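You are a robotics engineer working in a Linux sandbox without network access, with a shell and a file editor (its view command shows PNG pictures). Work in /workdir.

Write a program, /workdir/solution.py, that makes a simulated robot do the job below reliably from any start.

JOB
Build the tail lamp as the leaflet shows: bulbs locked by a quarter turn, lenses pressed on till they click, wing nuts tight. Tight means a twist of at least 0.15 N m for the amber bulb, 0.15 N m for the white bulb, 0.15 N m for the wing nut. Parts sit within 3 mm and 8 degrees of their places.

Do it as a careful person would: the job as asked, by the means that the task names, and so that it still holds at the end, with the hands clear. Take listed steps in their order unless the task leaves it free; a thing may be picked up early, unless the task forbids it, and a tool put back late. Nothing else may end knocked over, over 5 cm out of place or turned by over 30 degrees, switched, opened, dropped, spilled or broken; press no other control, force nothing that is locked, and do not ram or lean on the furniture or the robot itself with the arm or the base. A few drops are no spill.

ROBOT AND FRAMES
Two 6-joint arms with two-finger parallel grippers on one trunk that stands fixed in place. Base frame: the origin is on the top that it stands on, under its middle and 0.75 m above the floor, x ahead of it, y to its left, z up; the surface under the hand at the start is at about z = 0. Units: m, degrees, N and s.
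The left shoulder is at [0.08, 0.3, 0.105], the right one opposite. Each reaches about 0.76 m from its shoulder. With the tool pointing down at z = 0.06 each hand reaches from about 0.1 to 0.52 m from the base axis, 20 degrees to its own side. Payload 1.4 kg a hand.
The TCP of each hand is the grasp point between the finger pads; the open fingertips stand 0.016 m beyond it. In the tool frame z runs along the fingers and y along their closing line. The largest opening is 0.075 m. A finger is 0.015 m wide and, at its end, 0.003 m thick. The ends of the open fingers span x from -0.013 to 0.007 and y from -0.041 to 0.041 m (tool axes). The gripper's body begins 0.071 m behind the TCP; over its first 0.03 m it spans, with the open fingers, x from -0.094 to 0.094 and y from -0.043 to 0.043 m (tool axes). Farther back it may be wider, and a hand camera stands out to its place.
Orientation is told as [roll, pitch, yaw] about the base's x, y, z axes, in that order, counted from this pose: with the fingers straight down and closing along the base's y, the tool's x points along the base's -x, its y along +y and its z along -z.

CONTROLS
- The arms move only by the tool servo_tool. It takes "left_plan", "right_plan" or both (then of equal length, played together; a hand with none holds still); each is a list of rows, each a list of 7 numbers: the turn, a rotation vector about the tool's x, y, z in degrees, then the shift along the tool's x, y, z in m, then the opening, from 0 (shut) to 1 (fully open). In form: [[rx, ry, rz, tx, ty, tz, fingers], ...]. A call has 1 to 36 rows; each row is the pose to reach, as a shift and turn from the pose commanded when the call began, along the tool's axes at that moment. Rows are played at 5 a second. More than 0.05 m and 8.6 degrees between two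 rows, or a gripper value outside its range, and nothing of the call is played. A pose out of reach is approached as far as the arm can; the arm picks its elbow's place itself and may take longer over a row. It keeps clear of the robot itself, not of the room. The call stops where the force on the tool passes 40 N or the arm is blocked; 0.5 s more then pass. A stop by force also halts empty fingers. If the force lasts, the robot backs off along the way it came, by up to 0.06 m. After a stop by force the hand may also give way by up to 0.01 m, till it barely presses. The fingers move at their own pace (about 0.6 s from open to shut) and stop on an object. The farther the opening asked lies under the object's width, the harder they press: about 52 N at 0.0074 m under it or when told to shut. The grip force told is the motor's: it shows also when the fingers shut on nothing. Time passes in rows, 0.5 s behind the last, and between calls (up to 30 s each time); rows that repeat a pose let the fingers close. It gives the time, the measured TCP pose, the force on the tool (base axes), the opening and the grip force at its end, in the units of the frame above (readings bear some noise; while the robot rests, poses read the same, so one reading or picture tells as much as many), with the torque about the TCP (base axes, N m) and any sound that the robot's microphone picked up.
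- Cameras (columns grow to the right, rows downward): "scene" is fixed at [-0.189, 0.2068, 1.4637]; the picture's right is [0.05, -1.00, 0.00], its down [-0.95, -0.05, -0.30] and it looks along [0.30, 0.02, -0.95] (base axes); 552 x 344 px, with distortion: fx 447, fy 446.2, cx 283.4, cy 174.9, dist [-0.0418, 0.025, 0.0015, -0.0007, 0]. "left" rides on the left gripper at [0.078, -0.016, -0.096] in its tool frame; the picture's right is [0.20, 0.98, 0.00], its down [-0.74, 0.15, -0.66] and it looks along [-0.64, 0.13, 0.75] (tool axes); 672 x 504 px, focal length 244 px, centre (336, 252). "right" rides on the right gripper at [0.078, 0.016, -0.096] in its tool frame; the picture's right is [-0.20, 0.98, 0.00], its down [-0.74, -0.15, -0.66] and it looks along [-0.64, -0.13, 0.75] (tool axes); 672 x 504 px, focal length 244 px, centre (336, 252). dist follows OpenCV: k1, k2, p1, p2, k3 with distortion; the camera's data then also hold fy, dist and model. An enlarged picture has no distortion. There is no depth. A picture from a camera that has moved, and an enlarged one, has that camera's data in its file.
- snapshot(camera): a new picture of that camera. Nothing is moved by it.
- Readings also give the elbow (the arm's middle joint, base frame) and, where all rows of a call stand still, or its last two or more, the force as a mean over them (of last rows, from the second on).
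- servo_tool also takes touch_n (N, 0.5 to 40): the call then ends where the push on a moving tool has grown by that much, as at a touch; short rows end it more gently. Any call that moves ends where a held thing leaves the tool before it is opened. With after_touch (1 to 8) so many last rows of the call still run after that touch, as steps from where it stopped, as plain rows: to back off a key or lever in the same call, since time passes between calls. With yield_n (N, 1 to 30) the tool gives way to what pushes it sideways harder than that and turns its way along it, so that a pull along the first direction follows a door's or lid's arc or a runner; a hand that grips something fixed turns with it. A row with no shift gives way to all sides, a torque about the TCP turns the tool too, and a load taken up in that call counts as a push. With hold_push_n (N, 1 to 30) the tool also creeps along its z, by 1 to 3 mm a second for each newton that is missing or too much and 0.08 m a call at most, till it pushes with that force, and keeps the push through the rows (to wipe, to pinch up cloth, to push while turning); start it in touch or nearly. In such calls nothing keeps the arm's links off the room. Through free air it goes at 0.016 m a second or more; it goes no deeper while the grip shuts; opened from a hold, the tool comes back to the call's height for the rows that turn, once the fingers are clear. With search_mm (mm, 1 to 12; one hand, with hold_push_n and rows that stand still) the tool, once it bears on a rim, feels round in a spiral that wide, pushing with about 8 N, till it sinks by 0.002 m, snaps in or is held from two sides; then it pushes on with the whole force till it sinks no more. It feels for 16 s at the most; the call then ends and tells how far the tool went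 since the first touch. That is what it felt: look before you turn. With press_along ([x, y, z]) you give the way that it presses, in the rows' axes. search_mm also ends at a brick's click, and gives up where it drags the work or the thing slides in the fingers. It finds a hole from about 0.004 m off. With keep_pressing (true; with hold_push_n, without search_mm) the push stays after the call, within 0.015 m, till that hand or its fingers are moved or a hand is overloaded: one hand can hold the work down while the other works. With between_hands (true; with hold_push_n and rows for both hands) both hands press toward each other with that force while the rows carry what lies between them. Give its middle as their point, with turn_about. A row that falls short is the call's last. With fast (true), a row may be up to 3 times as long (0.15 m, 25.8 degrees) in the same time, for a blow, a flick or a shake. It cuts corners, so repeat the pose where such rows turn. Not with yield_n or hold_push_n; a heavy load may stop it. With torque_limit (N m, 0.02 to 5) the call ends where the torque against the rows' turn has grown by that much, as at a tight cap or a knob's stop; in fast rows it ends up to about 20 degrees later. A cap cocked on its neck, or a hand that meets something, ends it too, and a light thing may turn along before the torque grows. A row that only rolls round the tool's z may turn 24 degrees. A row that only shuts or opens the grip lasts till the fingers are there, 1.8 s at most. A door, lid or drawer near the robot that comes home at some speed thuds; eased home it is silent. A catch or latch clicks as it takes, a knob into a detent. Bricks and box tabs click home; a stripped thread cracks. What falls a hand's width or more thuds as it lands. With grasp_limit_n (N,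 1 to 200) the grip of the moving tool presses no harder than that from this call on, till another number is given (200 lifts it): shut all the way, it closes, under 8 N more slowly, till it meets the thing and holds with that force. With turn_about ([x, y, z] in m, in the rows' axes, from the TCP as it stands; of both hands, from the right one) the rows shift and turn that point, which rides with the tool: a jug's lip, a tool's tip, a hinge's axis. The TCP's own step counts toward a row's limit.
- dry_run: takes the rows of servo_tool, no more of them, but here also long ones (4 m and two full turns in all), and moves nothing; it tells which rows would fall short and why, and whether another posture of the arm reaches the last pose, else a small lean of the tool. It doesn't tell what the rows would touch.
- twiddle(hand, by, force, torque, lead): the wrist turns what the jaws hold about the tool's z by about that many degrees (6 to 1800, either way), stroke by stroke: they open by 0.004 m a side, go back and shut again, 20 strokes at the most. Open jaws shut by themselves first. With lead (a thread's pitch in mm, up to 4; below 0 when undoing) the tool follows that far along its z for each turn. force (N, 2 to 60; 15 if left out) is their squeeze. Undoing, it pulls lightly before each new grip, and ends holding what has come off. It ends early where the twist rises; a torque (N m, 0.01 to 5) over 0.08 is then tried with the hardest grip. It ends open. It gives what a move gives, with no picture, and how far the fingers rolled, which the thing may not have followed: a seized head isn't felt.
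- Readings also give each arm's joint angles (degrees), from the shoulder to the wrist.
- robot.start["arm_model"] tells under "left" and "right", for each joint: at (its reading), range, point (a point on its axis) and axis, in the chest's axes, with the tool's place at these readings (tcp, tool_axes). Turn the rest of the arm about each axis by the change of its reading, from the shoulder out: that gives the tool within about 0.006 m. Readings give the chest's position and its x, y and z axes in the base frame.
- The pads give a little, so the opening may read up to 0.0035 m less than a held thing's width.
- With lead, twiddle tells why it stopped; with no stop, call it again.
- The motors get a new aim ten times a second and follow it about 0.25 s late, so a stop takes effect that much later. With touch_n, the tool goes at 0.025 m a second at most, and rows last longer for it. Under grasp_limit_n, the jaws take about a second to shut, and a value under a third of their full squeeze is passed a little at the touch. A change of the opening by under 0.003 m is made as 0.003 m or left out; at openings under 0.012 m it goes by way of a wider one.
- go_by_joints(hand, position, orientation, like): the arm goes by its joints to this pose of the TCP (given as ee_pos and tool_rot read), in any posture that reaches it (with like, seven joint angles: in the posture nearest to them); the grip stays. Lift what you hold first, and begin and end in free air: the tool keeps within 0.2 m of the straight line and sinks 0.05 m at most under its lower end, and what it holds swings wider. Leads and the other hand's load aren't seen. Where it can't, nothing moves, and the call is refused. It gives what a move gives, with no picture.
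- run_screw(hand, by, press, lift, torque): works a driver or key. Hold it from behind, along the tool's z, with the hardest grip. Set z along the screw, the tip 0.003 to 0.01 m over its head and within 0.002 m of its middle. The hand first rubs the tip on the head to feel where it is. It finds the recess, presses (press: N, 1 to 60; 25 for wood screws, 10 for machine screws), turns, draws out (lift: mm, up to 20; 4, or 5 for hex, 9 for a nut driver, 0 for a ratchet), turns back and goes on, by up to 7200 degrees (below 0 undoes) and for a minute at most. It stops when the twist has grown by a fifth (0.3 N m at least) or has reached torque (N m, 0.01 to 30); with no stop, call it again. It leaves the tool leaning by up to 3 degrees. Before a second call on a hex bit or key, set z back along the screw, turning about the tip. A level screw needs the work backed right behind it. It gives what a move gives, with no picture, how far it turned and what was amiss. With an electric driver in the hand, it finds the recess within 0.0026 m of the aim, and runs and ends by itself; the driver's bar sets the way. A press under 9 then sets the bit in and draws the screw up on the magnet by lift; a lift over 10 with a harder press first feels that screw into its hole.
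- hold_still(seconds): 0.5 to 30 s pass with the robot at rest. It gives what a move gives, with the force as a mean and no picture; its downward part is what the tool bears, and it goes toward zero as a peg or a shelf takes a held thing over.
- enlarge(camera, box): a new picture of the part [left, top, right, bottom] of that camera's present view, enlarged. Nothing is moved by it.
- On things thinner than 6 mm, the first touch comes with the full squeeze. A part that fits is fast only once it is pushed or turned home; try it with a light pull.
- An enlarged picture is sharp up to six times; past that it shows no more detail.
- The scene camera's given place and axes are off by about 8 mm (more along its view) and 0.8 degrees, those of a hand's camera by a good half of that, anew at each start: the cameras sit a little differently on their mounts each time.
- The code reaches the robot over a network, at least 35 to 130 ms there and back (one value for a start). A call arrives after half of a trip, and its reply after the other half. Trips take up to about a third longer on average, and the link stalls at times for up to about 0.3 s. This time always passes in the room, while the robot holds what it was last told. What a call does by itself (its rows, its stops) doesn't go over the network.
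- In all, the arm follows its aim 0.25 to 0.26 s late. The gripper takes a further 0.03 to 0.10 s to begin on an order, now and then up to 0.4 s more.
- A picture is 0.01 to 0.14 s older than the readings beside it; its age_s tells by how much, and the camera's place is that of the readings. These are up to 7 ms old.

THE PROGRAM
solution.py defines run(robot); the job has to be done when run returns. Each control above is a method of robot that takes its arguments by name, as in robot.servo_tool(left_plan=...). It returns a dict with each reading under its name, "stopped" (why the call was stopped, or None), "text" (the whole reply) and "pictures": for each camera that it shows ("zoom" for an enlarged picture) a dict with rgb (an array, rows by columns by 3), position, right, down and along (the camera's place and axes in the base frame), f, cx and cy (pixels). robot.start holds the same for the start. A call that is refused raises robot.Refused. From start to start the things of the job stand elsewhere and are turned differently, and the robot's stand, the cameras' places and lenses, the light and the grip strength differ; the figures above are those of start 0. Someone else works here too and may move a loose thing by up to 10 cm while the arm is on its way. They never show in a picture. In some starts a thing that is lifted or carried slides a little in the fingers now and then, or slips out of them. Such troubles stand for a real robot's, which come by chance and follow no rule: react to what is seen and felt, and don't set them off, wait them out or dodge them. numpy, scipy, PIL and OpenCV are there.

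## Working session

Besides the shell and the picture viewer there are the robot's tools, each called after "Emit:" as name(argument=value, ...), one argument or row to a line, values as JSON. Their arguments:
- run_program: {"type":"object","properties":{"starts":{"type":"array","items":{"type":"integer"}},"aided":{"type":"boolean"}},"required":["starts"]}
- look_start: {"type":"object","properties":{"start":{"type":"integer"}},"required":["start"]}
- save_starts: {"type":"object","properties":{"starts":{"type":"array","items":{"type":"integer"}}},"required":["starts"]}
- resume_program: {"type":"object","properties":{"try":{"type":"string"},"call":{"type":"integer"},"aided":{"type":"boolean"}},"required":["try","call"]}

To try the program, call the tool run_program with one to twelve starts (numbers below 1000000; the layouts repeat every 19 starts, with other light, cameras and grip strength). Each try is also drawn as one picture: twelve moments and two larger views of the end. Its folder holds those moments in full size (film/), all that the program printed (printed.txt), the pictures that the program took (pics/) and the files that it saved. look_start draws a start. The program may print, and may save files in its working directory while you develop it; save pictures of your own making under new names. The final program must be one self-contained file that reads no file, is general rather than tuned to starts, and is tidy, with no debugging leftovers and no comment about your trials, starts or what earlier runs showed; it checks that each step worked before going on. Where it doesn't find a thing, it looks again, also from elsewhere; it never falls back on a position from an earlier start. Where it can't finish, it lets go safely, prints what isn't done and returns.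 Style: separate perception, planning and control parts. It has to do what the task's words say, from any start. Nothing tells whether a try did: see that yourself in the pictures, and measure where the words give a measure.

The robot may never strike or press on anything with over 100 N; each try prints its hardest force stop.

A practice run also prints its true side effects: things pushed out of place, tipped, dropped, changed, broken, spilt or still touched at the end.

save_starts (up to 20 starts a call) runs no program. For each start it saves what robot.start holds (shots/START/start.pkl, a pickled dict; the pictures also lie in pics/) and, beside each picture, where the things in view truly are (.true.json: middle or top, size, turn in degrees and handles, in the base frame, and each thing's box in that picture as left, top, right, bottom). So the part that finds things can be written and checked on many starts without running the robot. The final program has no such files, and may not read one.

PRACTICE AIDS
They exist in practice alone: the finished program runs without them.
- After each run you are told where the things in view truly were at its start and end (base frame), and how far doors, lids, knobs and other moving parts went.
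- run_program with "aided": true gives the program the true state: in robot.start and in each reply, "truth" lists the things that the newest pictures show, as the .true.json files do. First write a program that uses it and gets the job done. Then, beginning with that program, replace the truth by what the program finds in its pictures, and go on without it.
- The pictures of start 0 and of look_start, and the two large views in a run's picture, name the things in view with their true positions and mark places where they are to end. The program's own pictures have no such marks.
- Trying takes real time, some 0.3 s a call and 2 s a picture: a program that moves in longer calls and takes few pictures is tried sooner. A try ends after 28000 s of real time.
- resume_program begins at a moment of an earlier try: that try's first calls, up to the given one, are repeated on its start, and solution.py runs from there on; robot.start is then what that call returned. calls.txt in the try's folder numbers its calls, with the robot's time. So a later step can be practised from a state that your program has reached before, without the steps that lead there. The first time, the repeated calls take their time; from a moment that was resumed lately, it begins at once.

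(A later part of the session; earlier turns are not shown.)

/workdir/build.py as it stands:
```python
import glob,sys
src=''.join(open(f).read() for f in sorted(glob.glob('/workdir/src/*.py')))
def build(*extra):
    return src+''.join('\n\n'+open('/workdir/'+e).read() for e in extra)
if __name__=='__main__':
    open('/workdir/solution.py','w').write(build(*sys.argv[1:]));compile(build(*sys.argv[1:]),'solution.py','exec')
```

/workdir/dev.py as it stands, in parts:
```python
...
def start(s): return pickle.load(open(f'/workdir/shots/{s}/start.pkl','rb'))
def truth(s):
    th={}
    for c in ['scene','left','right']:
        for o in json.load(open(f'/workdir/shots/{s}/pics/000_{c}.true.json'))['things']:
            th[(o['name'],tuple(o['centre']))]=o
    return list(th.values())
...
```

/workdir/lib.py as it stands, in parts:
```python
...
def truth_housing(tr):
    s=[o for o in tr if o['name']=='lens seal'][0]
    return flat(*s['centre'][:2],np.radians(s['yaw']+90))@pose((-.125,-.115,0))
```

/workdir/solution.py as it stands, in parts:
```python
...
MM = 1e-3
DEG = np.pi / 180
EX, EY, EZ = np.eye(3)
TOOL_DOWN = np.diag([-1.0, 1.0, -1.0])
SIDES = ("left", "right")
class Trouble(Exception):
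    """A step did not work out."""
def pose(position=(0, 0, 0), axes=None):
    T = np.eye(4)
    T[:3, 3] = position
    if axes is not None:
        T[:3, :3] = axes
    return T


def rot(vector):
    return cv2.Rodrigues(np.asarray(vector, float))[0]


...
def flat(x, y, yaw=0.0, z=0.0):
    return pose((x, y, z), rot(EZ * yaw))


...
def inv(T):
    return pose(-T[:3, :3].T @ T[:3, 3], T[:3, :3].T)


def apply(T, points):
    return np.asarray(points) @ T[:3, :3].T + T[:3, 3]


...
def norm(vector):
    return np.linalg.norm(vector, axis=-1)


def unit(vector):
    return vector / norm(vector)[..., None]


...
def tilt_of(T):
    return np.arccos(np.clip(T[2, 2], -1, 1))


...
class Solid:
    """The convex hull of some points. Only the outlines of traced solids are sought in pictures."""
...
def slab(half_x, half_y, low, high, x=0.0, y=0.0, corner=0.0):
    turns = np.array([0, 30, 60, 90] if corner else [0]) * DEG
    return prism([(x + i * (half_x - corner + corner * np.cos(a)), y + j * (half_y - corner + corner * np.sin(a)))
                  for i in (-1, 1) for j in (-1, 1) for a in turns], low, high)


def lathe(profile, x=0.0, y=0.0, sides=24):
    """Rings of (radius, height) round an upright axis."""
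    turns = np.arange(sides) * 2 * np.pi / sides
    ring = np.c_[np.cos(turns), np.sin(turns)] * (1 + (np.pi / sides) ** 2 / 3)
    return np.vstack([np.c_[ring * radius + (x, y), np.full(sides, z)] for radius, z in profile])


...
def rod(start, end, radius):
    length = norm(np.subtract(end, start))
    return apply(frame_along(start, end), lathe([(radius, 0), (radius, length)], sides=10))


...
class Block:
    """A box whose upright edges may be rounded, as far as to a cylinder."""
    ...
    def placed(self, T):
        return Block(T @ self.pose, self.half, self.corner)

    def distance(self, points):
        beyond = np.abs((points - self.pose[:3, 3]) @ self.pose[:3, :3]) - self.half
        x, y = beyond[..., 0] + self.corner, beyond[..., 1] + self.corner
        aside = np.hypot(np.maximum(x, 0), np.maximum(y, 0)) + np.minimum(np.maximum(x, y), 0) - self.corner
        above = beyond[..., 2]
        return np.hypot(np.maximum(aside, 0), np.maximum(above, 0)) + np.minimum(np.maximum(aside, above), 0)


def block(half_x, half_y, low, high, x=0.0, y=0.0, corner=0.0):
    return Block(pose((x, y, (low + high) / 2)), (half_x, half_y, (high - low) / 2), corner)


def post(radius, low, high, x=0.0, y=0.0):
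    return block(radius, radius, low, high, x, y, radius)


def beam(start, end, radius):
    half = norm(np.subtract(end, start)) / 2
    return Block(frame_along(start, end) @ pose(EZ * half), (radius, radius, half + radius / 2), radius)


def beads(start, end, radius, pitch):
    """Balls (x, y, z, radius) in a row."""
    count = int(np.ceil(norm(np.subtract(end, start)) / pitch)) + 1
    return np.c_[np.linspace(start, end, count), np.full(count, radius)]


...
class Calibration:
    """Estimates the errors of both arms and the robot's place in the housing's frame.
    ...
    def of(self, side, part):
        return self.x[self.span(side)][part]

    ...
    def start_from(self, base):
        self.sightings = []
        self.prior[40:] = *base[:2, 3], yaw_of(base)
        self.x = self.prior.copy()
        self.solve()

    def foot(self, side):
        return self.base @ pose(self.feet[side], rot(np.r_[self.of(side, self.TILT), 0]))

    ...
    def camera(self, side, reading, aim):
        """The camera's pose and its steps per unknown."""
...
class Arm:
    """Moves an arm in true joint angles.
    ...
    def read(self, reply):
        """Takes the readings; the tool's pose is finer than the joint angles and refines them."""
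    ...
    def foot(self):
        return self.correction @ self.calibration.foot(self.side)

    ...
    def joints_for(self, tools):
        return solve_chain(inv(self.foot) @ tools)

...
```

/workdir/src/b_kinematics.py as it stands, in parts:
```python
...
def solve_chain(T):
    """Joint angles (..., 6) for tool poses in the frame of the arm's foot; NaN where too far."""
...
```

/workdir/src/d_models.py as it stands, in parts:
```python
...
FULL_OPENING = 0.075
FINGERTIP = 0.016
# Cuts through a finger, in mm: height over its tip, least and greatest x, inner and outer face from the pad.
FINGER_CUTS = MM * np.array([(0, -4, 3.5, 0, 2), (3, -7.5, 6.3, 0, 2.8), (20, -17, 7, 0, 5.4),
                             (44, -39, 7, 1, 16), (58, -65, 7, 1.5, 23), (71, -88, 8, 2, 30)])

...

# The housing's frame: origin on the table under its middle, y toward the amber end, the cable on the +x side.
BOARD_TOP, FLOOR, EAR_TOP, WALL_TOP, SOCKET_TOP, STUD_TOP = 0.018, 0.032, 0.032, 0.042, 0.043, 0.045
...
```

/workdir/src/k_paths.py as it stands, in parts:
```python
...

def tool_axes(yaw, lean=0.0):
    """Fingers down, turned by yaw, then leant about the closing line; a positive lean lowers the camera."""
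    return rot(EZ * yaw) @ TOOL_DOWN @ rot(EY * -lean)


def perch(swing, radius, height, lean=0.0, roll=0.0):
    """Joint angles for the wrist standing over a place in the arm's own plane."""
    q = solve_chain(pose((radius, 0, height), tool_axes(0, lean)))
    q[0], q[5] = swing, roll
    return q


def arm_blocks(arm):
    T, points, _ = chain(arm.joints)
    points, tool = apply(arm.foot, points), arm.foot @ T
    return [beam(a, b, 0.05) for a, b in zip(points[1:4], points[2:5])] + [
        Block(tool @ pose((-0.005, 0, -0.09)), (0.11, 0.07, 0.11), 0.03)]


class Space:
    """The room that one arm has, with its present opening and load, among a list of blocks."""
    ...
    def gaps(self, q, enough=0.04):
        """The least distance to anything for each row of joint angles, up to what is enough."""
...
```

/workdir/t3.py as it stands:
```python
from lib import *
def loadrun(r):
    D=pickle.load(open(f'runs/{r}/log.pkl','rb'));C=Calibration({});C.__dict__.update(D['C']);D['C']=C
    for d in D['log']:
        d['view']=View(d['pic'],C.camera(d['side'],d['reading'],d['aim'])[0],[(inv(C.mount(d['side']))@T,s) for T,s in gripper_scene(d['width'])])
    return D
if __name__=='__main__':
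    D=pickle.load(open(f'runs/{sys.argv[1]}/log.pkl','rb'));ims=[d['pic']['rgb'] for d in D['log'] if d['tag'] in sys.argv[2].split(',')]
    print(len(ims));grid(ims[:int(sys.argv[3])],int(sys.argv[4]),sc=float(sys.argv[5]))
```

View /workdir/tmp/a.png

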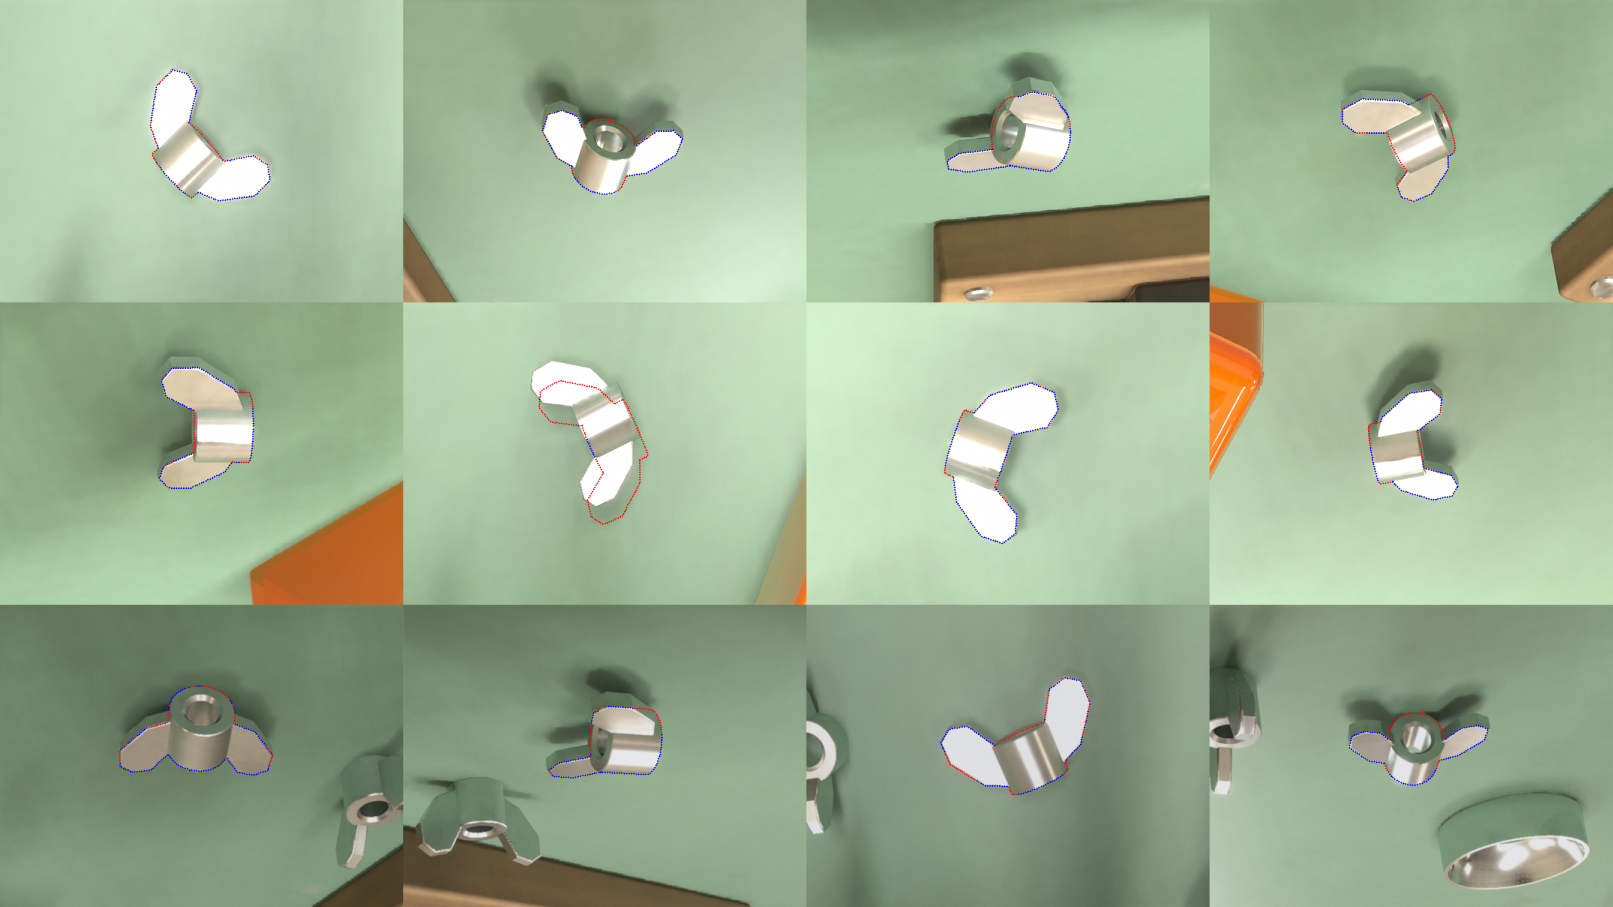

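View /workdir/tmp/b.png

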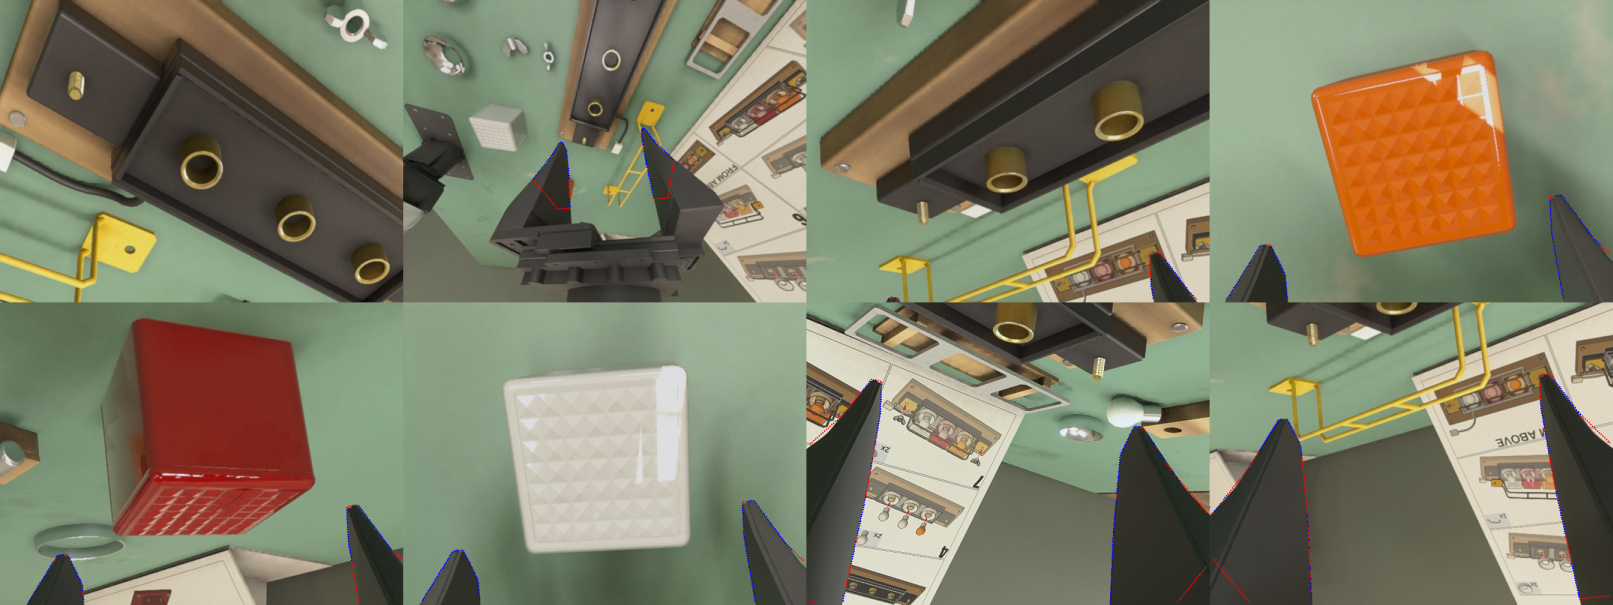

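```bash
cd /workdir
python3 - <<'EOF'
p='src/d_models.py';s=open(p).read()
s=s.replace('''[(0, -4, 3.5, 0, 2), (3, -7.5, 6.3, 0, 2.8), (20, -17, 7, 0, 5.4),
                             (44, -39, 7, 1, 16), (58, -65, 7, 1.5, 23), (71, -88, 8, 2, 30)]''','''[(0, -3.8, 3.7, 0.6, 2.0), (2, -6.5, 6.3, 0, 2.9), (20, -20, 6.5, 0, 6),
                             (44, -39, 7, 1, 13.5), (58, -65, 7, 1.5, 22), (71, -88, 8, 2, 30)]''')
i=s.index("# The housing's frame")
s=s[:i]+'''# The world is the housing's frame: origin on the table under its middle, y toward the amber end, z up.
BOARD_TOP, FLOOR, WALL_TOP, SOCKET_TOP, STUD_TOP = 0.018, 0.032, 0.042, 0.044, 0.044
SOCKETS, STUDS = (0.062, 0.0, -0.062), (0.126, -0.126)
HOUSING = [
    Solid(slab(0.0473, 0.1494, 0, 0.0177), "wood"),
    Solid(slab(0.0194, 0.1415, BOARD_TOP, 0.0314), "dark"),
    Solid(slab(0.032, 0.0942, BOARD_TOP, FLOOR), "dark"),
    *(Solid(slab(0.0015, 0.094, FLOOR, 0.0417, x=x), "dark") for x in (-0.0305, 0.0305)),
    *(Solid(slab(0.032, 0.0015, FLOOR, 0.0417, y=y), "dark") for y in (-0.0925, 0.0925)),
    *(Solid(lathe([(0.0099, FLOOR), (0.0099, 0.0435)], y=y), "brass") for y in SOCKETS),
    *(Solid(lathe([(0.0028, FLOOR), (0.0028, STUD_TOP)], y=y, sides=12), "brass") for y in STUDS),
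]
HOUSING_BLOCKS = [
    block(0.0474, 0.1494, -0.02, BOARD_TOP), block(0.0195, 0.1415, 0, FLOOR), block(0.032, 0.094, 0, FLOOR),
    *(block(0.0015, 0.094, 0, WALL_TOP, x=x) for x in (-0.0305, 0.0305)),
    *(block(0.032, 0.0015, 0, WALL_TOP, y=y) for y in (-0.0925, 0.0925)),
    *(post(0.01, 0, SOCKET_TOP, y=y) for y in SOCKETS), *(post(0.003, 0, STUD_TOP, y=y) for y in STUDS),
]
ROBOT_BLOCKS = [post(0.048, -0.02, 0.08), post(0.035, 0, 0.7, x=-0.01)]
FOOT_BLOCKS = [block(0.04, 0.102, -0.02, 0.012), post(0.04, 0, 0.07), post(0.062, 0.055, 0.15)]


def tool_axes(yaw, lean=0.0):
    """Fingers down, turned by yaw, then leant about the closing line; a positive lean lowers the camera."""
    return rot(EZ * yaw) @ TOOL_DOWN @ rot(EY * -lean)


@dataclass
class Grasp:
    """The tool's pose in a part's frame, the width that it holds and the opening on the way there."""
    tool: np.ndarray
    width: float
    opening: float
    fitting: bool = True
    cost: float = 0.0


def pinch(at, depth, yaw, lean, width, opening, **more):
    """A grasp whose pads meet at a point, with the fingertips so far beyond it. Angles are in degrees."""
    axes = tool_axes(yaw * DEG, lean * DEG)
    return Grasp(pose(at - axes @ (-depth / 6, 0, FINGERTIP - depth), axes), width, opening, **more)


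@dataclass(eq=False)
class Kind:
    """A kind of part. Its frame has the origin in the middle of its underside as it is fitted, z up."""
    name: str
    solids: list
    blocks: list
    balls: np.ndarray
    folds: int
    grasps: list
    squeeze: float
    rests: list = field(default_factory=lambda: [np.eye(4)])
    standing_solids: list = None

    def looks(self, T):
        return self.standing_solids if self.standing_solids and tilt_of(T) < 45 * DEG else self.solids

    def twins(self, T):
        """The poses in which the part looks the same as in T; no folds means that it is round."""
        if not self.folds and tilt_of(T) > 30 * DEG:
            across = unit(np.cross(EZ, T[:3, 2]))
            return np.array([pose(T[:3, 3], np.c_[np.cross(y, T[:3, 2]), y, T[:3, 2]]) for y in (across, -across)])
        count = self.folds or 24
        return np.array([T @ flat(0, 0, 2 * np.pi * k / count) for k in range(count)])

    @property
    def middle(self):
        return (self.balls[:, :3].min(0) + self.balls[:, :3].max(0)) / 2

    @property
    def reach(self):
        return (norm(self.balls[:, :3] - self.middle) + self.balls[:, 3]).max()


def seal_kind():
    bars = [(0.0022, 0.087, x, 0) for x in (-0.026, 0.026)] + [(0.025, 0.0022, 0, y) for y in (-0.088, 0.088)]
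    bars += [(0.027, 0.0073, 0, y) for y in (-0.031, 0.031)]
    rim = [(-0.026, -0.088, 0.0015), (0.026, -0.088, 0.0015), (0.026, 0.088, 0.0015), (-0.026, 0.088, 0.0015)]
    return Kind("seal", [Solid(slab(a, b, 0, 0.003, x, y), "rubber") for a, b, x, y in bars],
                [block(a, b, 0, 0.003, x, y) for a, b, x, y in bars],
                np.vstack([beads(a, b, 0.002, 0.015) for a, b in zip(rim, rim[1:] + rim[:1])]), 2,
                [pinch((0, y, 0.0015), 0.004, 0, lean, 0.014, 0.026) for y in (-0.031, 0.031) for lean in (0, 15)], 30)


def reflector_kind():
    ring = lathe([(0.016, 0.007)], sides=10)
    return Kind("reflector", [Solid(lathe([(0.023, 0.0138), (0.023, 0.0141)], sides=32), "steel")],
                [post(0.023, 0, 0.014)], np.c_[ring, np.full(10, 0.007)], 0,
                [pinch((0, 0, 0.009), 0.006 - abs(lean) / 3e4, 0, lean, 0.046, 0.062, fitting=abs(lean) < 20)
                 for lean in (0, 15, -15, 30, 42)], 30)


def bulb_kind(colour):
    neck = MM * np.array([(7.3, 16), (8.3, 19.2), (10.5, 23.2)])
    globe = MM * np.array([(10.5, 23.2), (12.5, 28.2), (12.95, 33.2), (12.1, 38.2), (9.7, 42.2), (5.3, 45.2), (1, 46)])
    cap = MM * np.array([(6.6, 0.4), (7.4, 1.2), (7.4, 16)])
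    return Kind(colour + " bulb",
                [Solid(lathe(cap), "steel"), Solid(lathe(neck), colour), Solid(lathe(globe), colour)],
                [post(0.0075, 0, 0.02), post(0.013, 0.023, 0.044)],
                np.array([(0, 0, 0.033, 0.013), (0, 0, 0.018, 0.0075), (0, 0, 0.007, 0.007)]), 0,
                [pinch((0, 0, 0.033), 0.008, 0, lean, 0.026, 0.044, cost=float(-70 < lean < -15))
                 for lean in (0, 15, -15, 30, -30, 38, -38, 44, -44, 52, -52, 60, -60, 80, -80, 100, -100, 115, -115)],
                25, [pose((-0.0227, 0, 0.0073), rot(EY * 80 * DEG))])


def lens_kind(colour):
    cap = np.vstack([slab(0.0277, 0.0277, 0.047, 0.0492, corner=0.003), slab(0.026, 0.026, 0.0492, 0.051, corner=0.003)])
    walls = Solid(slab(0.0277, 0.0277, 0, 0.047, corner=0.003), "frosted" if colour == "white" else colour)
    corners = np.array(list(itertools.product((-0.021, 0, 0.021), (-0.021, 0, 0.021), (0.008, 0.026, 0.044))))
    return Kind(colour + " lens", [walls, Solid(cap, colour)], [block(0.028, 0.028, 0, 0.052, corner=0.003)],
                np.c_[corners, np.full(27, 0.008)], 4,
                [pinch((0, 0, 0.038), 0.012, 0, lean, 0.056, FULL_OPENING, fitting=abs(lean) < 20)
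                 for lean in (0, 15, -15, 30, 45, 55)], 45)


def guard_kind():
    bends = [(0.1035, 0.002), (0.098, 0.0076), (0.098, 0.055), (0.0922, 0.061)]
    line = bends + [(-y, z) for y, z in bends[::-1]]
    wires = [((x, *a), (x, *b)) for x in (-0.014, 0.014) for a, b in zip(line, line[1:])]
    wires += [((-0.014, y, 0.061), (0.014, y, 0.061)) for y in (-0.031, 0.031)]
    soles = [beads((-0.015, y, 0.0025), (0.015, y, 0.0025), 0.0025, 0.01) for y in (-0.136, -0.118, 0.118, 0.136)]
    grasps = [pinch((0, 0, 0.061), 0.0045, 0, lean, 0.066, FULL_OPENING) for lean in (0, 12)]
    grasps += [pinch((0, y, 0.061), 0.009, 90, lean, 0.032, 0.056, fitting=False, cost=abs(y) * 20)
               for y in (0, -0.045, 0.045, -0.075, 0.075) for lean in (0, 20, 40)]
    return Kind("guard", [Solid(slab(0.018, 0.02, 0, 0.003, y=y, corner=0.002), "yellow") for y in (-0.118, 0.118)]
                + [Solid(rod(a, b, 0.002), "yellow") for a, b in wires],
                [block(0.018, 0.02, 0, 0.003, y=y) for y in (-0.118, 0.118)] + [beam(a, b, 0.002) for a, b in wires],
                np.vstack(soles + [beads(a, b, 0.002, 0.016) for a, b in wires]), 2, grasps, 45)


def nut_kind():
    wing = MM * np.array([(6, 1.7), (11, 4), (15.9, 10.9), (15.8, 15.7), (13, 17.6), (9.2, 16.6), (5, 9.8)])

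    def wings(corners, faces):
        return [Solid([(side * x, y, z) for x, z in corners for y in faces], "steel") for side in (-1, 1)]

    lying = wings(wing, (0.0013, 0.0015)) + [Solid(lathe([(0.0065, 0), (0.0065, 0.0102)]), "steel")]
    standing = wings(wing[3:], (-0.0015, 0.0015)) + [Solid(lathe([(0.0065, 0.0099), (0.0065, 0.0102)]), "steel")]
    grasps = [pinch((0, 0, 0.007), 0.004, 0, lean, 0.013, 0.026) for lean in (0, 15, -15, 28, -28)]
    grasps += [pinch((0, 0, 0.013), 0.0025, 90, lean, 0.032, 0.046, fitting=False)
               for lean in (42, -42, 48, -48, 60, -60, 75, -75, 90, -90, 110, -110)]
    return Kind("wing nut", lying, [post(0.0065, 0, 0.01), block(0.016, 0.0015, 0.004, 0.0176)],
                np.array([(0, 0, 0.0055, 0.0055), (0.012, 0, 0.013, 0.004), (-0.012, 0, 0.013, 0.004)]), 2, grasps, 40,
                [pose((0, 0.009, 0.0065), rot(EX * 90 * DEG)), np.eye(4)], standing)


SEAL, REFLECTOR, GUARD, NUT = seal_kind(), reflector_kind(), guard_kind(), nut_kind()
AMBER_BULB, WHITE_BULB = bulb_kind("amber"), bulb_kind("white")
AMBER_LENS, RED_LENS, WHITE_LENS = lens_kind("amber"), lens_kind("red"), lens_kind("white")


@dataclass(eq=False)
class Thing:
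    """Something on the bench. Parts have a kind; the rest only has to be kept clear of."""
    pose: np.ndarray
    kind: Kind = None
    blocks: list = ()
    solids: list = ()
    fitted: bool = False

    @property
    def middle(self):
        return apply(self.pose, self.kind.middle)


@dataclass
class Load:
    """A part in the fingers and its pose in the tool's frame."""
    part: Thing
    grasp: Grasp
    pose: np.ndarray
    width: float


class Bench:
    """What is known to stand on the table."""

    def __init__(self):
        self.housing = Thing(np.eye(4), blocks=HOUSING_BLOCKS, solids=HOUSING)
        self.things = [self.housing]

    def loose(self, kind):
        return [thing for thing in self.things if thing.kind is kind and not thing.fitted]

    def scene(self, *without):
        return [(thing.pose, thing.kind.looks(thing.pose) if thing.kind else thing.solids)
                for thing in self.things if thing not in without]

    def blocks(self, *without):
        return [piece.placed(thing.pose) for thing in self.things if thing not in without
                for piece in (thing.kind or thing).blocks]
'''
open(p,'w').write(s)
p='src/k_paths.py';s=open(p).read()
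i=s.index('def tool_axes');j=s.index('def perch')
s=s[:i]+s[j:]
open(p,'w').write(s)
EOF
cat > src/l_routes.py <<'EOF'


# ======================================================================================
# Planning: grasps, and stops on the way where one grasp will not do
# ======================================================================================

@dataclass
class Hop:
    """One carry: an arm takes the part with a grasp and puts it down at a pose."""
    arm: object
    grasp: Grasp
    source: np.ndarray
    target: np.ndarray
    final: bool


class Planner:
    HOVER = 0.035
    HOP_COST = 6.0

    def __init__(self, bench, calibration, arms):
        self.bench, self.calibration, self.arms = bench, calibration, arms

    def other(self, arm):
        return self.arms[SIDES[1 - SIDES.index(arm.side)]]

    def blocks(self, *without):
        return (self.bench.blocks(*without) + [piece.placed(self.calibration.base) for piece in ROBOT_BLOCKS]
                + [piece.placed(self.calibration.foot(side)) for side in SIDES for piece in FOOT_BLOCKS])

    def space(self, arm, *without, alone=False):
        """The room of an arm as it is now; alone leaves out the other arm."""
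        load = arm.load
        balls = load and np.c_[apply(load.pose, load.part.kind.balls[:, :3]), load.part.kind.balls[:, 3]]
        blocks = self.blocks(load and load.part, *without) + ([] if alone else arm_blocks(self.other(arm)))
        return Space(arm, blocks, max(arm.width, arm.opening), balls)

    def posture_costs(self, space, tools, rise=HOVER, least=0.5 * MM):
        """What speaks against standing at each tool pose and coming down to it; infinite where it cannot be."""
        raised = tools + pose(EZ * rise) - np.eye(4)
        low, high = space.arm.joints_for(tools), space.arm.joints_for(raised)
        room = np.minimum(space.room(low), space.room(high))
        costs = np.full(len(tools), np.inf)
        able = np.flatnonzero((room > 2.5 * DEG) & (tools[:, 2, 2] < -0.5))
        gap = np.full(len(tools), -1.0)
        if len(able):
            gap[able] = space.gaps(low[able], 0.006)
            able = able[gap[able] > least]
        if len(able):
            able = able[space.gaps((low[able] + high[able]) / 2, 0.006) > least]
            costs[able] = (2 * (1 + tools[able, 2, 2]) + np.exp(-room[able] / (8 * DEG)) + np.exp(-gap[able] / 0.002)
                           + 0.1 * low[able, 5] ** 2)
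        return costs

    def grasp_costs(self, arm, part, placings, putting):
        """Cost and best twin pose, for each placing of a part and each of its grasps."""
        kind, blocks = part.kind, self.blocks(part)
        twins = [kind.twins(T) for T in placings]
        ends = np.cumsum([len(some) for some in twins])
        everyone = np.vstack(twins)
        costs = np.empty((len(everyone), len(kind.grasps)))
        for index, grasp in enumerate(kind.grasps):
            opening = min(grasp.opening, grasp.width + 0.008) if putting else grasp.opening
            costs[:, index] = self.posture_costs(Space(arm, blocks, opening), everyone @ grasp.tool) + grasp.cost / 2
        split = np.split(costs, ends[:-1])
        return np.array([some.min(0) for some in split]), [t[some.argmin(0)] for t, some in zip(twins, split)]

    def free_spots(self, part, count):
        """Places on the table, between the arms and well clear of all else."""
        base = self.calibration.base
        spots = apply(base, [(x, y, 0.01) for x in np.arange(0.12, 0.46, 0.02) for y in np.arange(-0.5, 0.51, 0.02)])
        clear = np.min([piece.distance(spots) for piece in self.blocks(part)], 0) - min(part.kind.reach, 0.05)
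        ranges = np.array([norm(spots - self.calibration.foot(side)[:3, 3]) for side in SIDES])
        merit = (np.minimum(clear, 0.05) - 0.15 * np.abs(ranges - 0.33).max(0) - 0.05 * norm(spots)
                 - 10 * (clear < 0.018))
        chosen = []
        while len(chosen) < count and merit.max() > -5:
            chosen.append(spots[merit.argmax()])
            merit[norm(spots - chosen[-1]) < 0.065] = -10
        return chosen

    def stops(self, part, count):
        """Poses in which the part can be put down on the way."""
        kind, blocks, found = part.kind, self.blocks(part), []
        for spot in self.free_spots(part, count):
            for rest in kind.rests:
                period = 2 * np.pi if tilt_of(rest) > 30 * DEG else 2 * np.pi / (kind.folds or 24)
                found += [flat(*spot[:2], yaw) @ rest for yaw in np.arange(0, period - 1e-6, 30 * DEG)]
        balls = np.array([apply(T, kind.balls[:, :3]) for T in found]).reshape(len(found), -1, 3)
        clear = np.min([(piece.distance(balls) - kind.balls[:, 3]).min(1) for piece in blocks], 0)
        return [T for T, gap in zip(found, clear) if gap > 0.012]

    def route(self, part, goal, avoid=()):
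        """The first hop of the cheapest way of a part to its goal; without a goal, to any free place."""
        kind, arms = part.kind, list(self.arms.values())

        def table(placings, putting):
            costs, poses = zip(*(self.grasp_costs(arm, part, placings, putting) for arm in arms))
            return np.stack(costs, 1), poses

        def hop(costs, poses, placing, final):
            side, index = np.unravel_index(costs.argmin(), costs.shape)
            return Hop(arms[side], kind.grasps[index], sources[side][0][index], poses[side][placing][index], final)

        (take,), sources = table([part.pose], False)
        for failed in avoid:
            take[arms.index(failed.arm), [grasp is failed.grasp for grasp in kind.grasps]] += 1.5
        if not np.isfinite(take).any():
            raise Trouble(f"no hand can take the {kind.name} where it lies")
        if goal is not None:
            (fit,), goals = table([goal], True)
            fit[:, [not grasp.fitting for grasp in kind.grasps]] = np.inf
            if np.isfinite(take + fit).any():
                return hop(take + fit, goals, 0, True)
        for count in (5, 14, 40):
            stops = self.stops(part, count)
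            if not stops:
                continue
            stop, poses = table(stops, False)
            onward = np.zeros(len(stops)) if goal is None else (stop + fit).min((1, 2))
            onward = np.minimum(onward, self.HOP_COST + (stop + (stop + onward[:, None, None]).min(0)).min((1, 2)))
            total = take + stop + onward[:, None, None]
            if np.isfinite(total).any():
                best = total.min((1, 2)).argmin()
                return hop(total[best], poses, best, False)
        raise Trouble(f"no way was found to bring the {kind.name} to its place")

    def outlooks(self, arm, point, distances, leans=(0, -0.25, 0.3, 0.6)):
        """Joint angles from which the arm's camera sees a point beyond its fingertips, best first."""
        axes = [(tool_axes(yaw, lean), lean) for yaw in np.arange(24) * 15 * DEG for lean in leans]
        tools = np.array([pose(point - distance * R[:, 2], R) for distance in distances for R, _ in axes])
        costs = np.array([1.5 * max(lean, 0) + 4 * distance for distance in distances for _, lean in axes])
        space, q = self.space(arm, alone=True), arm.joints_for(tools)
        able = np.flatnonzero(space.room(q) > 4 * DEG)
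        if len(able):
            able = able[space.gaps(q[able]) > Space.TRAVEL_GAP]
        return q[able[np.argsort(costs[able] + 0.15 * np.abs(q[able, 5]))]]
EOF
cat > t4.py <<'EOF'
from lib import *
exec(open('exp/truthmap.py').read())
class FR:
    def __init__(s,st): s.start=st
FEET={'left':np.array((.06,.3,0)),'right':np.array((.06,-.3,0))}
def setup(s):
    st=start(s);tr=truth(s);H=truth_housing(tr);C=Calibration(FEET);C.start_from(inv(H));B=Bench();B.things+=things_from_truth(tr,H)
    arms={h:Arm(FR(st),h,C) for h in SIDES};return B,Planner(B,C,arms),H
SEQ=[(SEAL,flat(0,0,0,.035))]+[(REFLECTOR,flat(0,y,0,.033)) for y in SOCKETS]+[(k,flat(0,y,0,.032)) for k,y in zip((AMBER_BULB,WHITE_BULB,WHITE_BULB),SOCKETS)]+[(k,flat(0,y,0,.035)) for k,y in zip((AMBER_LENS,RED_LENS,WHITE_LENS),SOCKETS)]+[(GUARD,flat(0,0,0,.035))]+[(NUT,flat(0,y,np.pi/2,.042)) for y in STUDS]
if __name__=='__main__':
  for s in map(int,sys.argv[1:]):
    B,P,H=setup(s);out=[];t=time.time()
    if s==2: g=B.loose(GUARD)[0];g.pose=P.route(g,None).target
    for kind,goal in SEQ:
        if not B.loose(kind): out.append('?'+kind.name);continue
        part=min(B.loose(kind),key=lambda p:norm(p.pose[:3,3]-goal[:3,3]));d=kind.name.split()[-1][:3]+':'
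        try:
            for k in range(4):
                h=P.route(part,goal);d+=f"{h.arm.side[0].upper()}{np.degrees(np.arcsin(-(h.source@h.grasp.tool)[2,0])):.0f}/{np.degrees(np.arcsin(-(h.target@h.grasp.tool)[2,0])):.0f}".replace('-0','0').replace('0/0','') ;part.pose=h.target
                if h.final: break
        except Trouble as e: d+='!!'+str(e)[:8]
        part.pose=goal;part.fitted=True;out.append(d)
    print(s,round(time.time()-t),' '.join(out))
EOF
cat > exp/truthmap.py <<'EOF'
KINDS={'lens seal':SEAL,'reflector':REFLECTOR,'wire guard':GUARD,'wing nut':NUT,**{k.name:k for k in(AMBER_BULB,WHITE_BULB,AMBER_LENS,RED_LENS,WHITE_LENS)}}
def things_from_truth(tr,H):
    out=[]
    for o in tr:
        T=inv(H)@flat(*o['centre'][:2],o['yaw']*DEG);k=KINDS.get(o['name'])
        if k is None: out.append(Thing(T,blocks=[block(o['size'][0]/2,o['size'][1]/2,0,o['foot_top_z'][1])]));continue
        if k in(SEAL,GUARD): T=T@flat(0,0,np.pi/2)
        T=T@k.rests[0] if o['tilt']>45 else T@pose(EZ*max(0,o['foot_top_z'][0]))
        out.append(Thing(T,k))
    out.append(Thing(flat(.125,.115),blocks=[block(.03,.07,0,.004)]+[block(.034,.004,0,.012,y=y) for y in(-.054,.054)],solids=[Solid(slab(.03,.07,0,.004),'wood')]))
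    out.append(Thing(flat(0,.295),blocks=[block(.078,.018,0,.016)],solids=[Solid(slab(.078,.018,0,.0155),'wood')]))
    out.append(Thing(flat(.175,0),blocks=[Block(pose(R0*.14+R1*.05,rot(EY*.35)),(.05,.29,.15)) for R0,R1 in[(rot(EY*.35)[:,2],rot(EY*.35)[:,0])]]))
    return out
EOF
python3 t4.py 0 1 2 3 4 5 6 7 8 9 10 11 12 13 14 15 16 17
```

```text
0 6 sea:!!no way w ref:!!no way w ref:!!no way w ref:!!no way w bul:L-20/60 bul:LL-36/44 bul:L20/20R-36/44 len:L15/15 len:L15/15 len:L gua:L12/12 nut:!!no way w nut:!!no way w
1 4 sea:!!no hand  ref:!!no way w ref:!!no way w ref:!!no way w bul:L15/15 bul:L-28/52 bul:!!no hand  len:!!no hand  len:R15/15 len:R15/15 gua:R40/40R12/12 nut:!!no way w nut:!!no hand 
2 6 sea:!!no hand  ref:!!no way w ref:!!no way w ref:!!no way w bul:L-20/60 bul:LL-36/44 bul:L-20/60 len:R-15/-15L15/15 len:R15/15 len:R15/15 gua:R12/12 nut:!!no way w nut:!!no way w
3 5 sea:!!no way w ref:!!no way w ref:!!no way w ref:!!no way w bul:!!no hand  bul:!!no hand  bul:L-36/44 len:L15/15 len:R15/15 len:R15/15 gua:R12/12L12/12 nut:!!no way w nut:!!no way w
4 6 sea:!!no way w ref:!!no way w ref:!!no way w ref:!!no way w bul:L-20/-20L-36/44 bul:L15/15 bul:L-20/60 len:L15/15 len:R15/15 len:R15/15 gua:R20/20L12/12 nut:!!no way w nut:!!no way w
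5 6 sea:!!no way w ref:!!no way w ref:!!no way w ref:!!no way w bul:L-28/52 bul:LL-36/44 bul:LL-36/44 len:L15/15 len:R15/15 len:R15/15 gua:RL12/12 nut:!!no way w nut:!!no way w
6 5 sea:!!no hand  ref:!!no way w ref:!!no hand  ref:!!no hand  ?amber bulb bul:!!no hand  bul:RR-36/44 len:R15/15 len:R55/55L15/15 len:R15/15 gua:R12/12 nut:!!no way w nut:!!no way w
7 7 sea:!!no way w ref:!!no way w ref:!!no way w ref:!!no way w bul:L-20/-20L-36/44 bul:LR-36/44 bul:L-20/60 len:L len:R15/15 len:L15/15 gua:R12/12L12/12 nut:!!no way w nut:!!no way w
8 4 sea:!!no hand  ref:!!no way w ref:!!no way w ref:!!no way w bul:!!no hand  bul:!!no hand  bul:L-28/52 len:R15/15 len:R15/15 len:R15/15 gua:RR12/12 nut:!!no way w ?wing nut
9 5 sea:!!no way w ref:!!no way w ref:!!no way w ref:!!no way w ?amber bulb bul:!!no hand  bul:L-20/60 len:L len:L15/15 len:L gua:L12/12 nut:!!no hand  nut:!!no way w
10 6 sea:!!no hand  ref:!!no way w ref:!!no way w ref:!!no way w bul:L-36/44 bul:LR-36/44 bul:LL-36/44 len:R15/15 len:R15/15 len:R gua:RR12/12 nut:!!no way w ?wing nut
11 7 sea:!!no way w ref:!!no way w ref:!!no way w ref:!!no way w bul:!!no hand  bul:!!no hand  bul:L-20/60 len:RL15/15 len:R15/15 len:R15/15 gua:R20/20L12/12 nut:!!no way w nut:!!no way w
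12 7 sea:!!no way w ref:!!no way w ref:!!no way w ref:!!no way w bul:L15/15 bul:!!no hand  bul:L28/-52 len:RL15/15 len:R15/15 len:R15/15 gua:R12/12L12/12 nut:!!no way w nut:!!no way w
13 7 sea:!!no hand  ref:!!no way w ref:!!no way w ref:!!no way w bul:L-20/60 bul:L20/20R-36/44 bul:!!no hand  len:R15/15 len:R15/15 len:R gua:R12/12 nut:!!no way w nut:!!no way w
14 5 sea:!!no hand  ref:!!no way w ref:!!no way w ref:!!no way w bul:L-20/60 bul:L-36/44 bul:L15/15 len:R15/15 len:R15/15 len:R15/15 gua:L40/40R12/12 nut:!!no way w ?wing nut
15 7 sea:!!no way w ref:!!no way w ref:!!no way w ref:!!no way w bul:L-36/44 bul:!!no hand  bul:L-20/60 len:!!no hand  len:R15/15 len:R15/15 gua:R20/20L12/12 nut:!!no way w nut:!!no way w
16 6 sea:!!no hand  ref:!!no way w ref:!!no way w ref:!!no way w bul:L-36/44 bul:!!no hand  bul:LR-36/44 len:R15/15 len:R15/15 len:R gua:!!no hand  nut:!!no way w nut:!!no way w
17 5 sea:!!no way w ref:!!no way w ref:!!no way w ref:!!no way w bul:L-36/44 bul:!!no hand  bul:L-20/60 len:R15/15 len:R15/15 len:R15/15 gua:R12/12 nut:R42/42R15/15 nut:!!no way w
```

```bash
cd /workdir; cat > t5.py <<'EOF'
from t4 import *
for j in (3,2):
  print('J',j+1,'wrist radius across, z down')
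  for z in(.01,.05,.08,.11,.14,.17): print(z,np.array([solve_chain(pose((r-.044,0,z),TOOL_DOWN))[j]/DEG for r in np.arange(.12,.52,.04)]).round())
B,P,H=setup(4)
def why(part,T,gi,opening=None):
    g=part.kind.grasps[gi]
    for h,arm in P.arms.items():
        S=Space(arm,P.blocks(part),opening or g.opening);tools=part.kind.twins(T)@g.tool;q=arm.joints_for(tools);r=S.room(q);k=r.argmax()
        if r[k]>0: 
            c=apply(tools[k],S.balls[:,:3]);d=np.array([b.distance(c)-S.balls[:,3] for b in S.blocks]);i,j=np.unravel_index(d.argmin(),d.shape)
            print(part.kind.name,gi,h,'room',round(r[k]/DEG),'gap',S.gaps(q[k:k+1])*1e3,'table',(c[:,2]-S.balls[:,3]).min().round(4),np.array(S.blocks[i].half)*1e3,S.balls[j]*1e3)
p=B.loose(SEAL)[0];why(p,p.pose,0);why(p,flat(0,0,0,.035),0,.022)
p=B.loose(REFLECTOR)[1];why(p,p.pose,0);why(p,flat(0,0,0,.033),0,.054)
p=B.loose(NUT)[0];[why(p,p.pose,i) for i in range(5,9)];why(p,flat(0,-.126,np.pi/2,.042),0)
EOF
python3 t5.py
```

```text
J 4 wrist radius across, z down
0.01 [58. 52. 49. 48. 49. 51. 54. 58. 64. 72.]
0.05 [69. 63. 60. 58. 58. 60. 62. 66. 72. 82.]
0.08 [76. 71. 67. 65. 65. 66. 69. 73. 79. 91.]
0.11 [83. 78. 74. 72. 72. 73. 75. 80. 86. nan]
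0.14 [89. 84. 81. 79. 79. 80. 82. 87. 96. nan]
0.17 [95. 91. 88. 86. 86. 87. 90. 95. nan nan]
J 3 wrist radius across, z down
0.01 [154. 148. 141. 132. 123. 113. 102.  90.  75.  56.]
0.05 [146. 140. 134. 126. 117. 108.  97.  84.  68.  46.]
0.08 [139. 134. 128. 121. 112. 102.  91.  78.  62.  34.]
0.11 [132. 127. 122. 114. 106.  97.  85.  71.  53.  nan]
0.14 [125. 120. 115. 108.  99.  90.  78.  63.  41.  nan]
0.17 [117. 113. 107. 100.  92.  82.  69.  52.  nan  nan]
seal 0 left room 17 gap [-13.4] table 0.0096 [ 50. 290. 150.] [-78. -40. -74.  20.]
seal 0 left room 22 gap [0.61] table 0.0326 [ 19.5 141.5  16. ] [ -4.49 -12.34  14.5    1.39]
seal 0 right room 10 gap [0.61] table 0.0326 [ 19.5 141.5  16. ] [ -4.49 -12.34  14.5    1.39]
reflector 0 left room 37 gap [-22.24] table 0.0031 [ 35.  35. 350.] [  86.  -16. -105.   24.]
reflector 0 right room 35 gap [-21.12] table 0.0031 [ 35.  35. 350.] [  86.  -16. -105.   24.]
reflector 0 left room 26 gap [1.4] table 0.0361 [ 1.5 94.  21. ] [ -8.37 -28.88   9.     2.11]
reflector 0 right room 12 gap [4.11] table 0.0361 [ 19.5 141.5  16. ] [ -4.49 -28.34  14.5    1.39]
wing nut 6 right room 16 gap [-2.8] table -0.0024 [28. 28. 26.] [ -6. -40. -74.  20.]
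wing nut 8 right room 22 gap [1.2] table 0.0012 [28. 28. 26.] [ -6. -40. -74.  20.]
wing nut 0 left room 5 gap [10.23] table 0.0451 [ 3.  3. 22.] [ -0.09 -14.34  14.5    1.39]
wing nut 0 right room 19 gap [10.23] table 0.0451 [ 3.  3. 22.] [ -0.09 -14.34  14.5    1.39]
```

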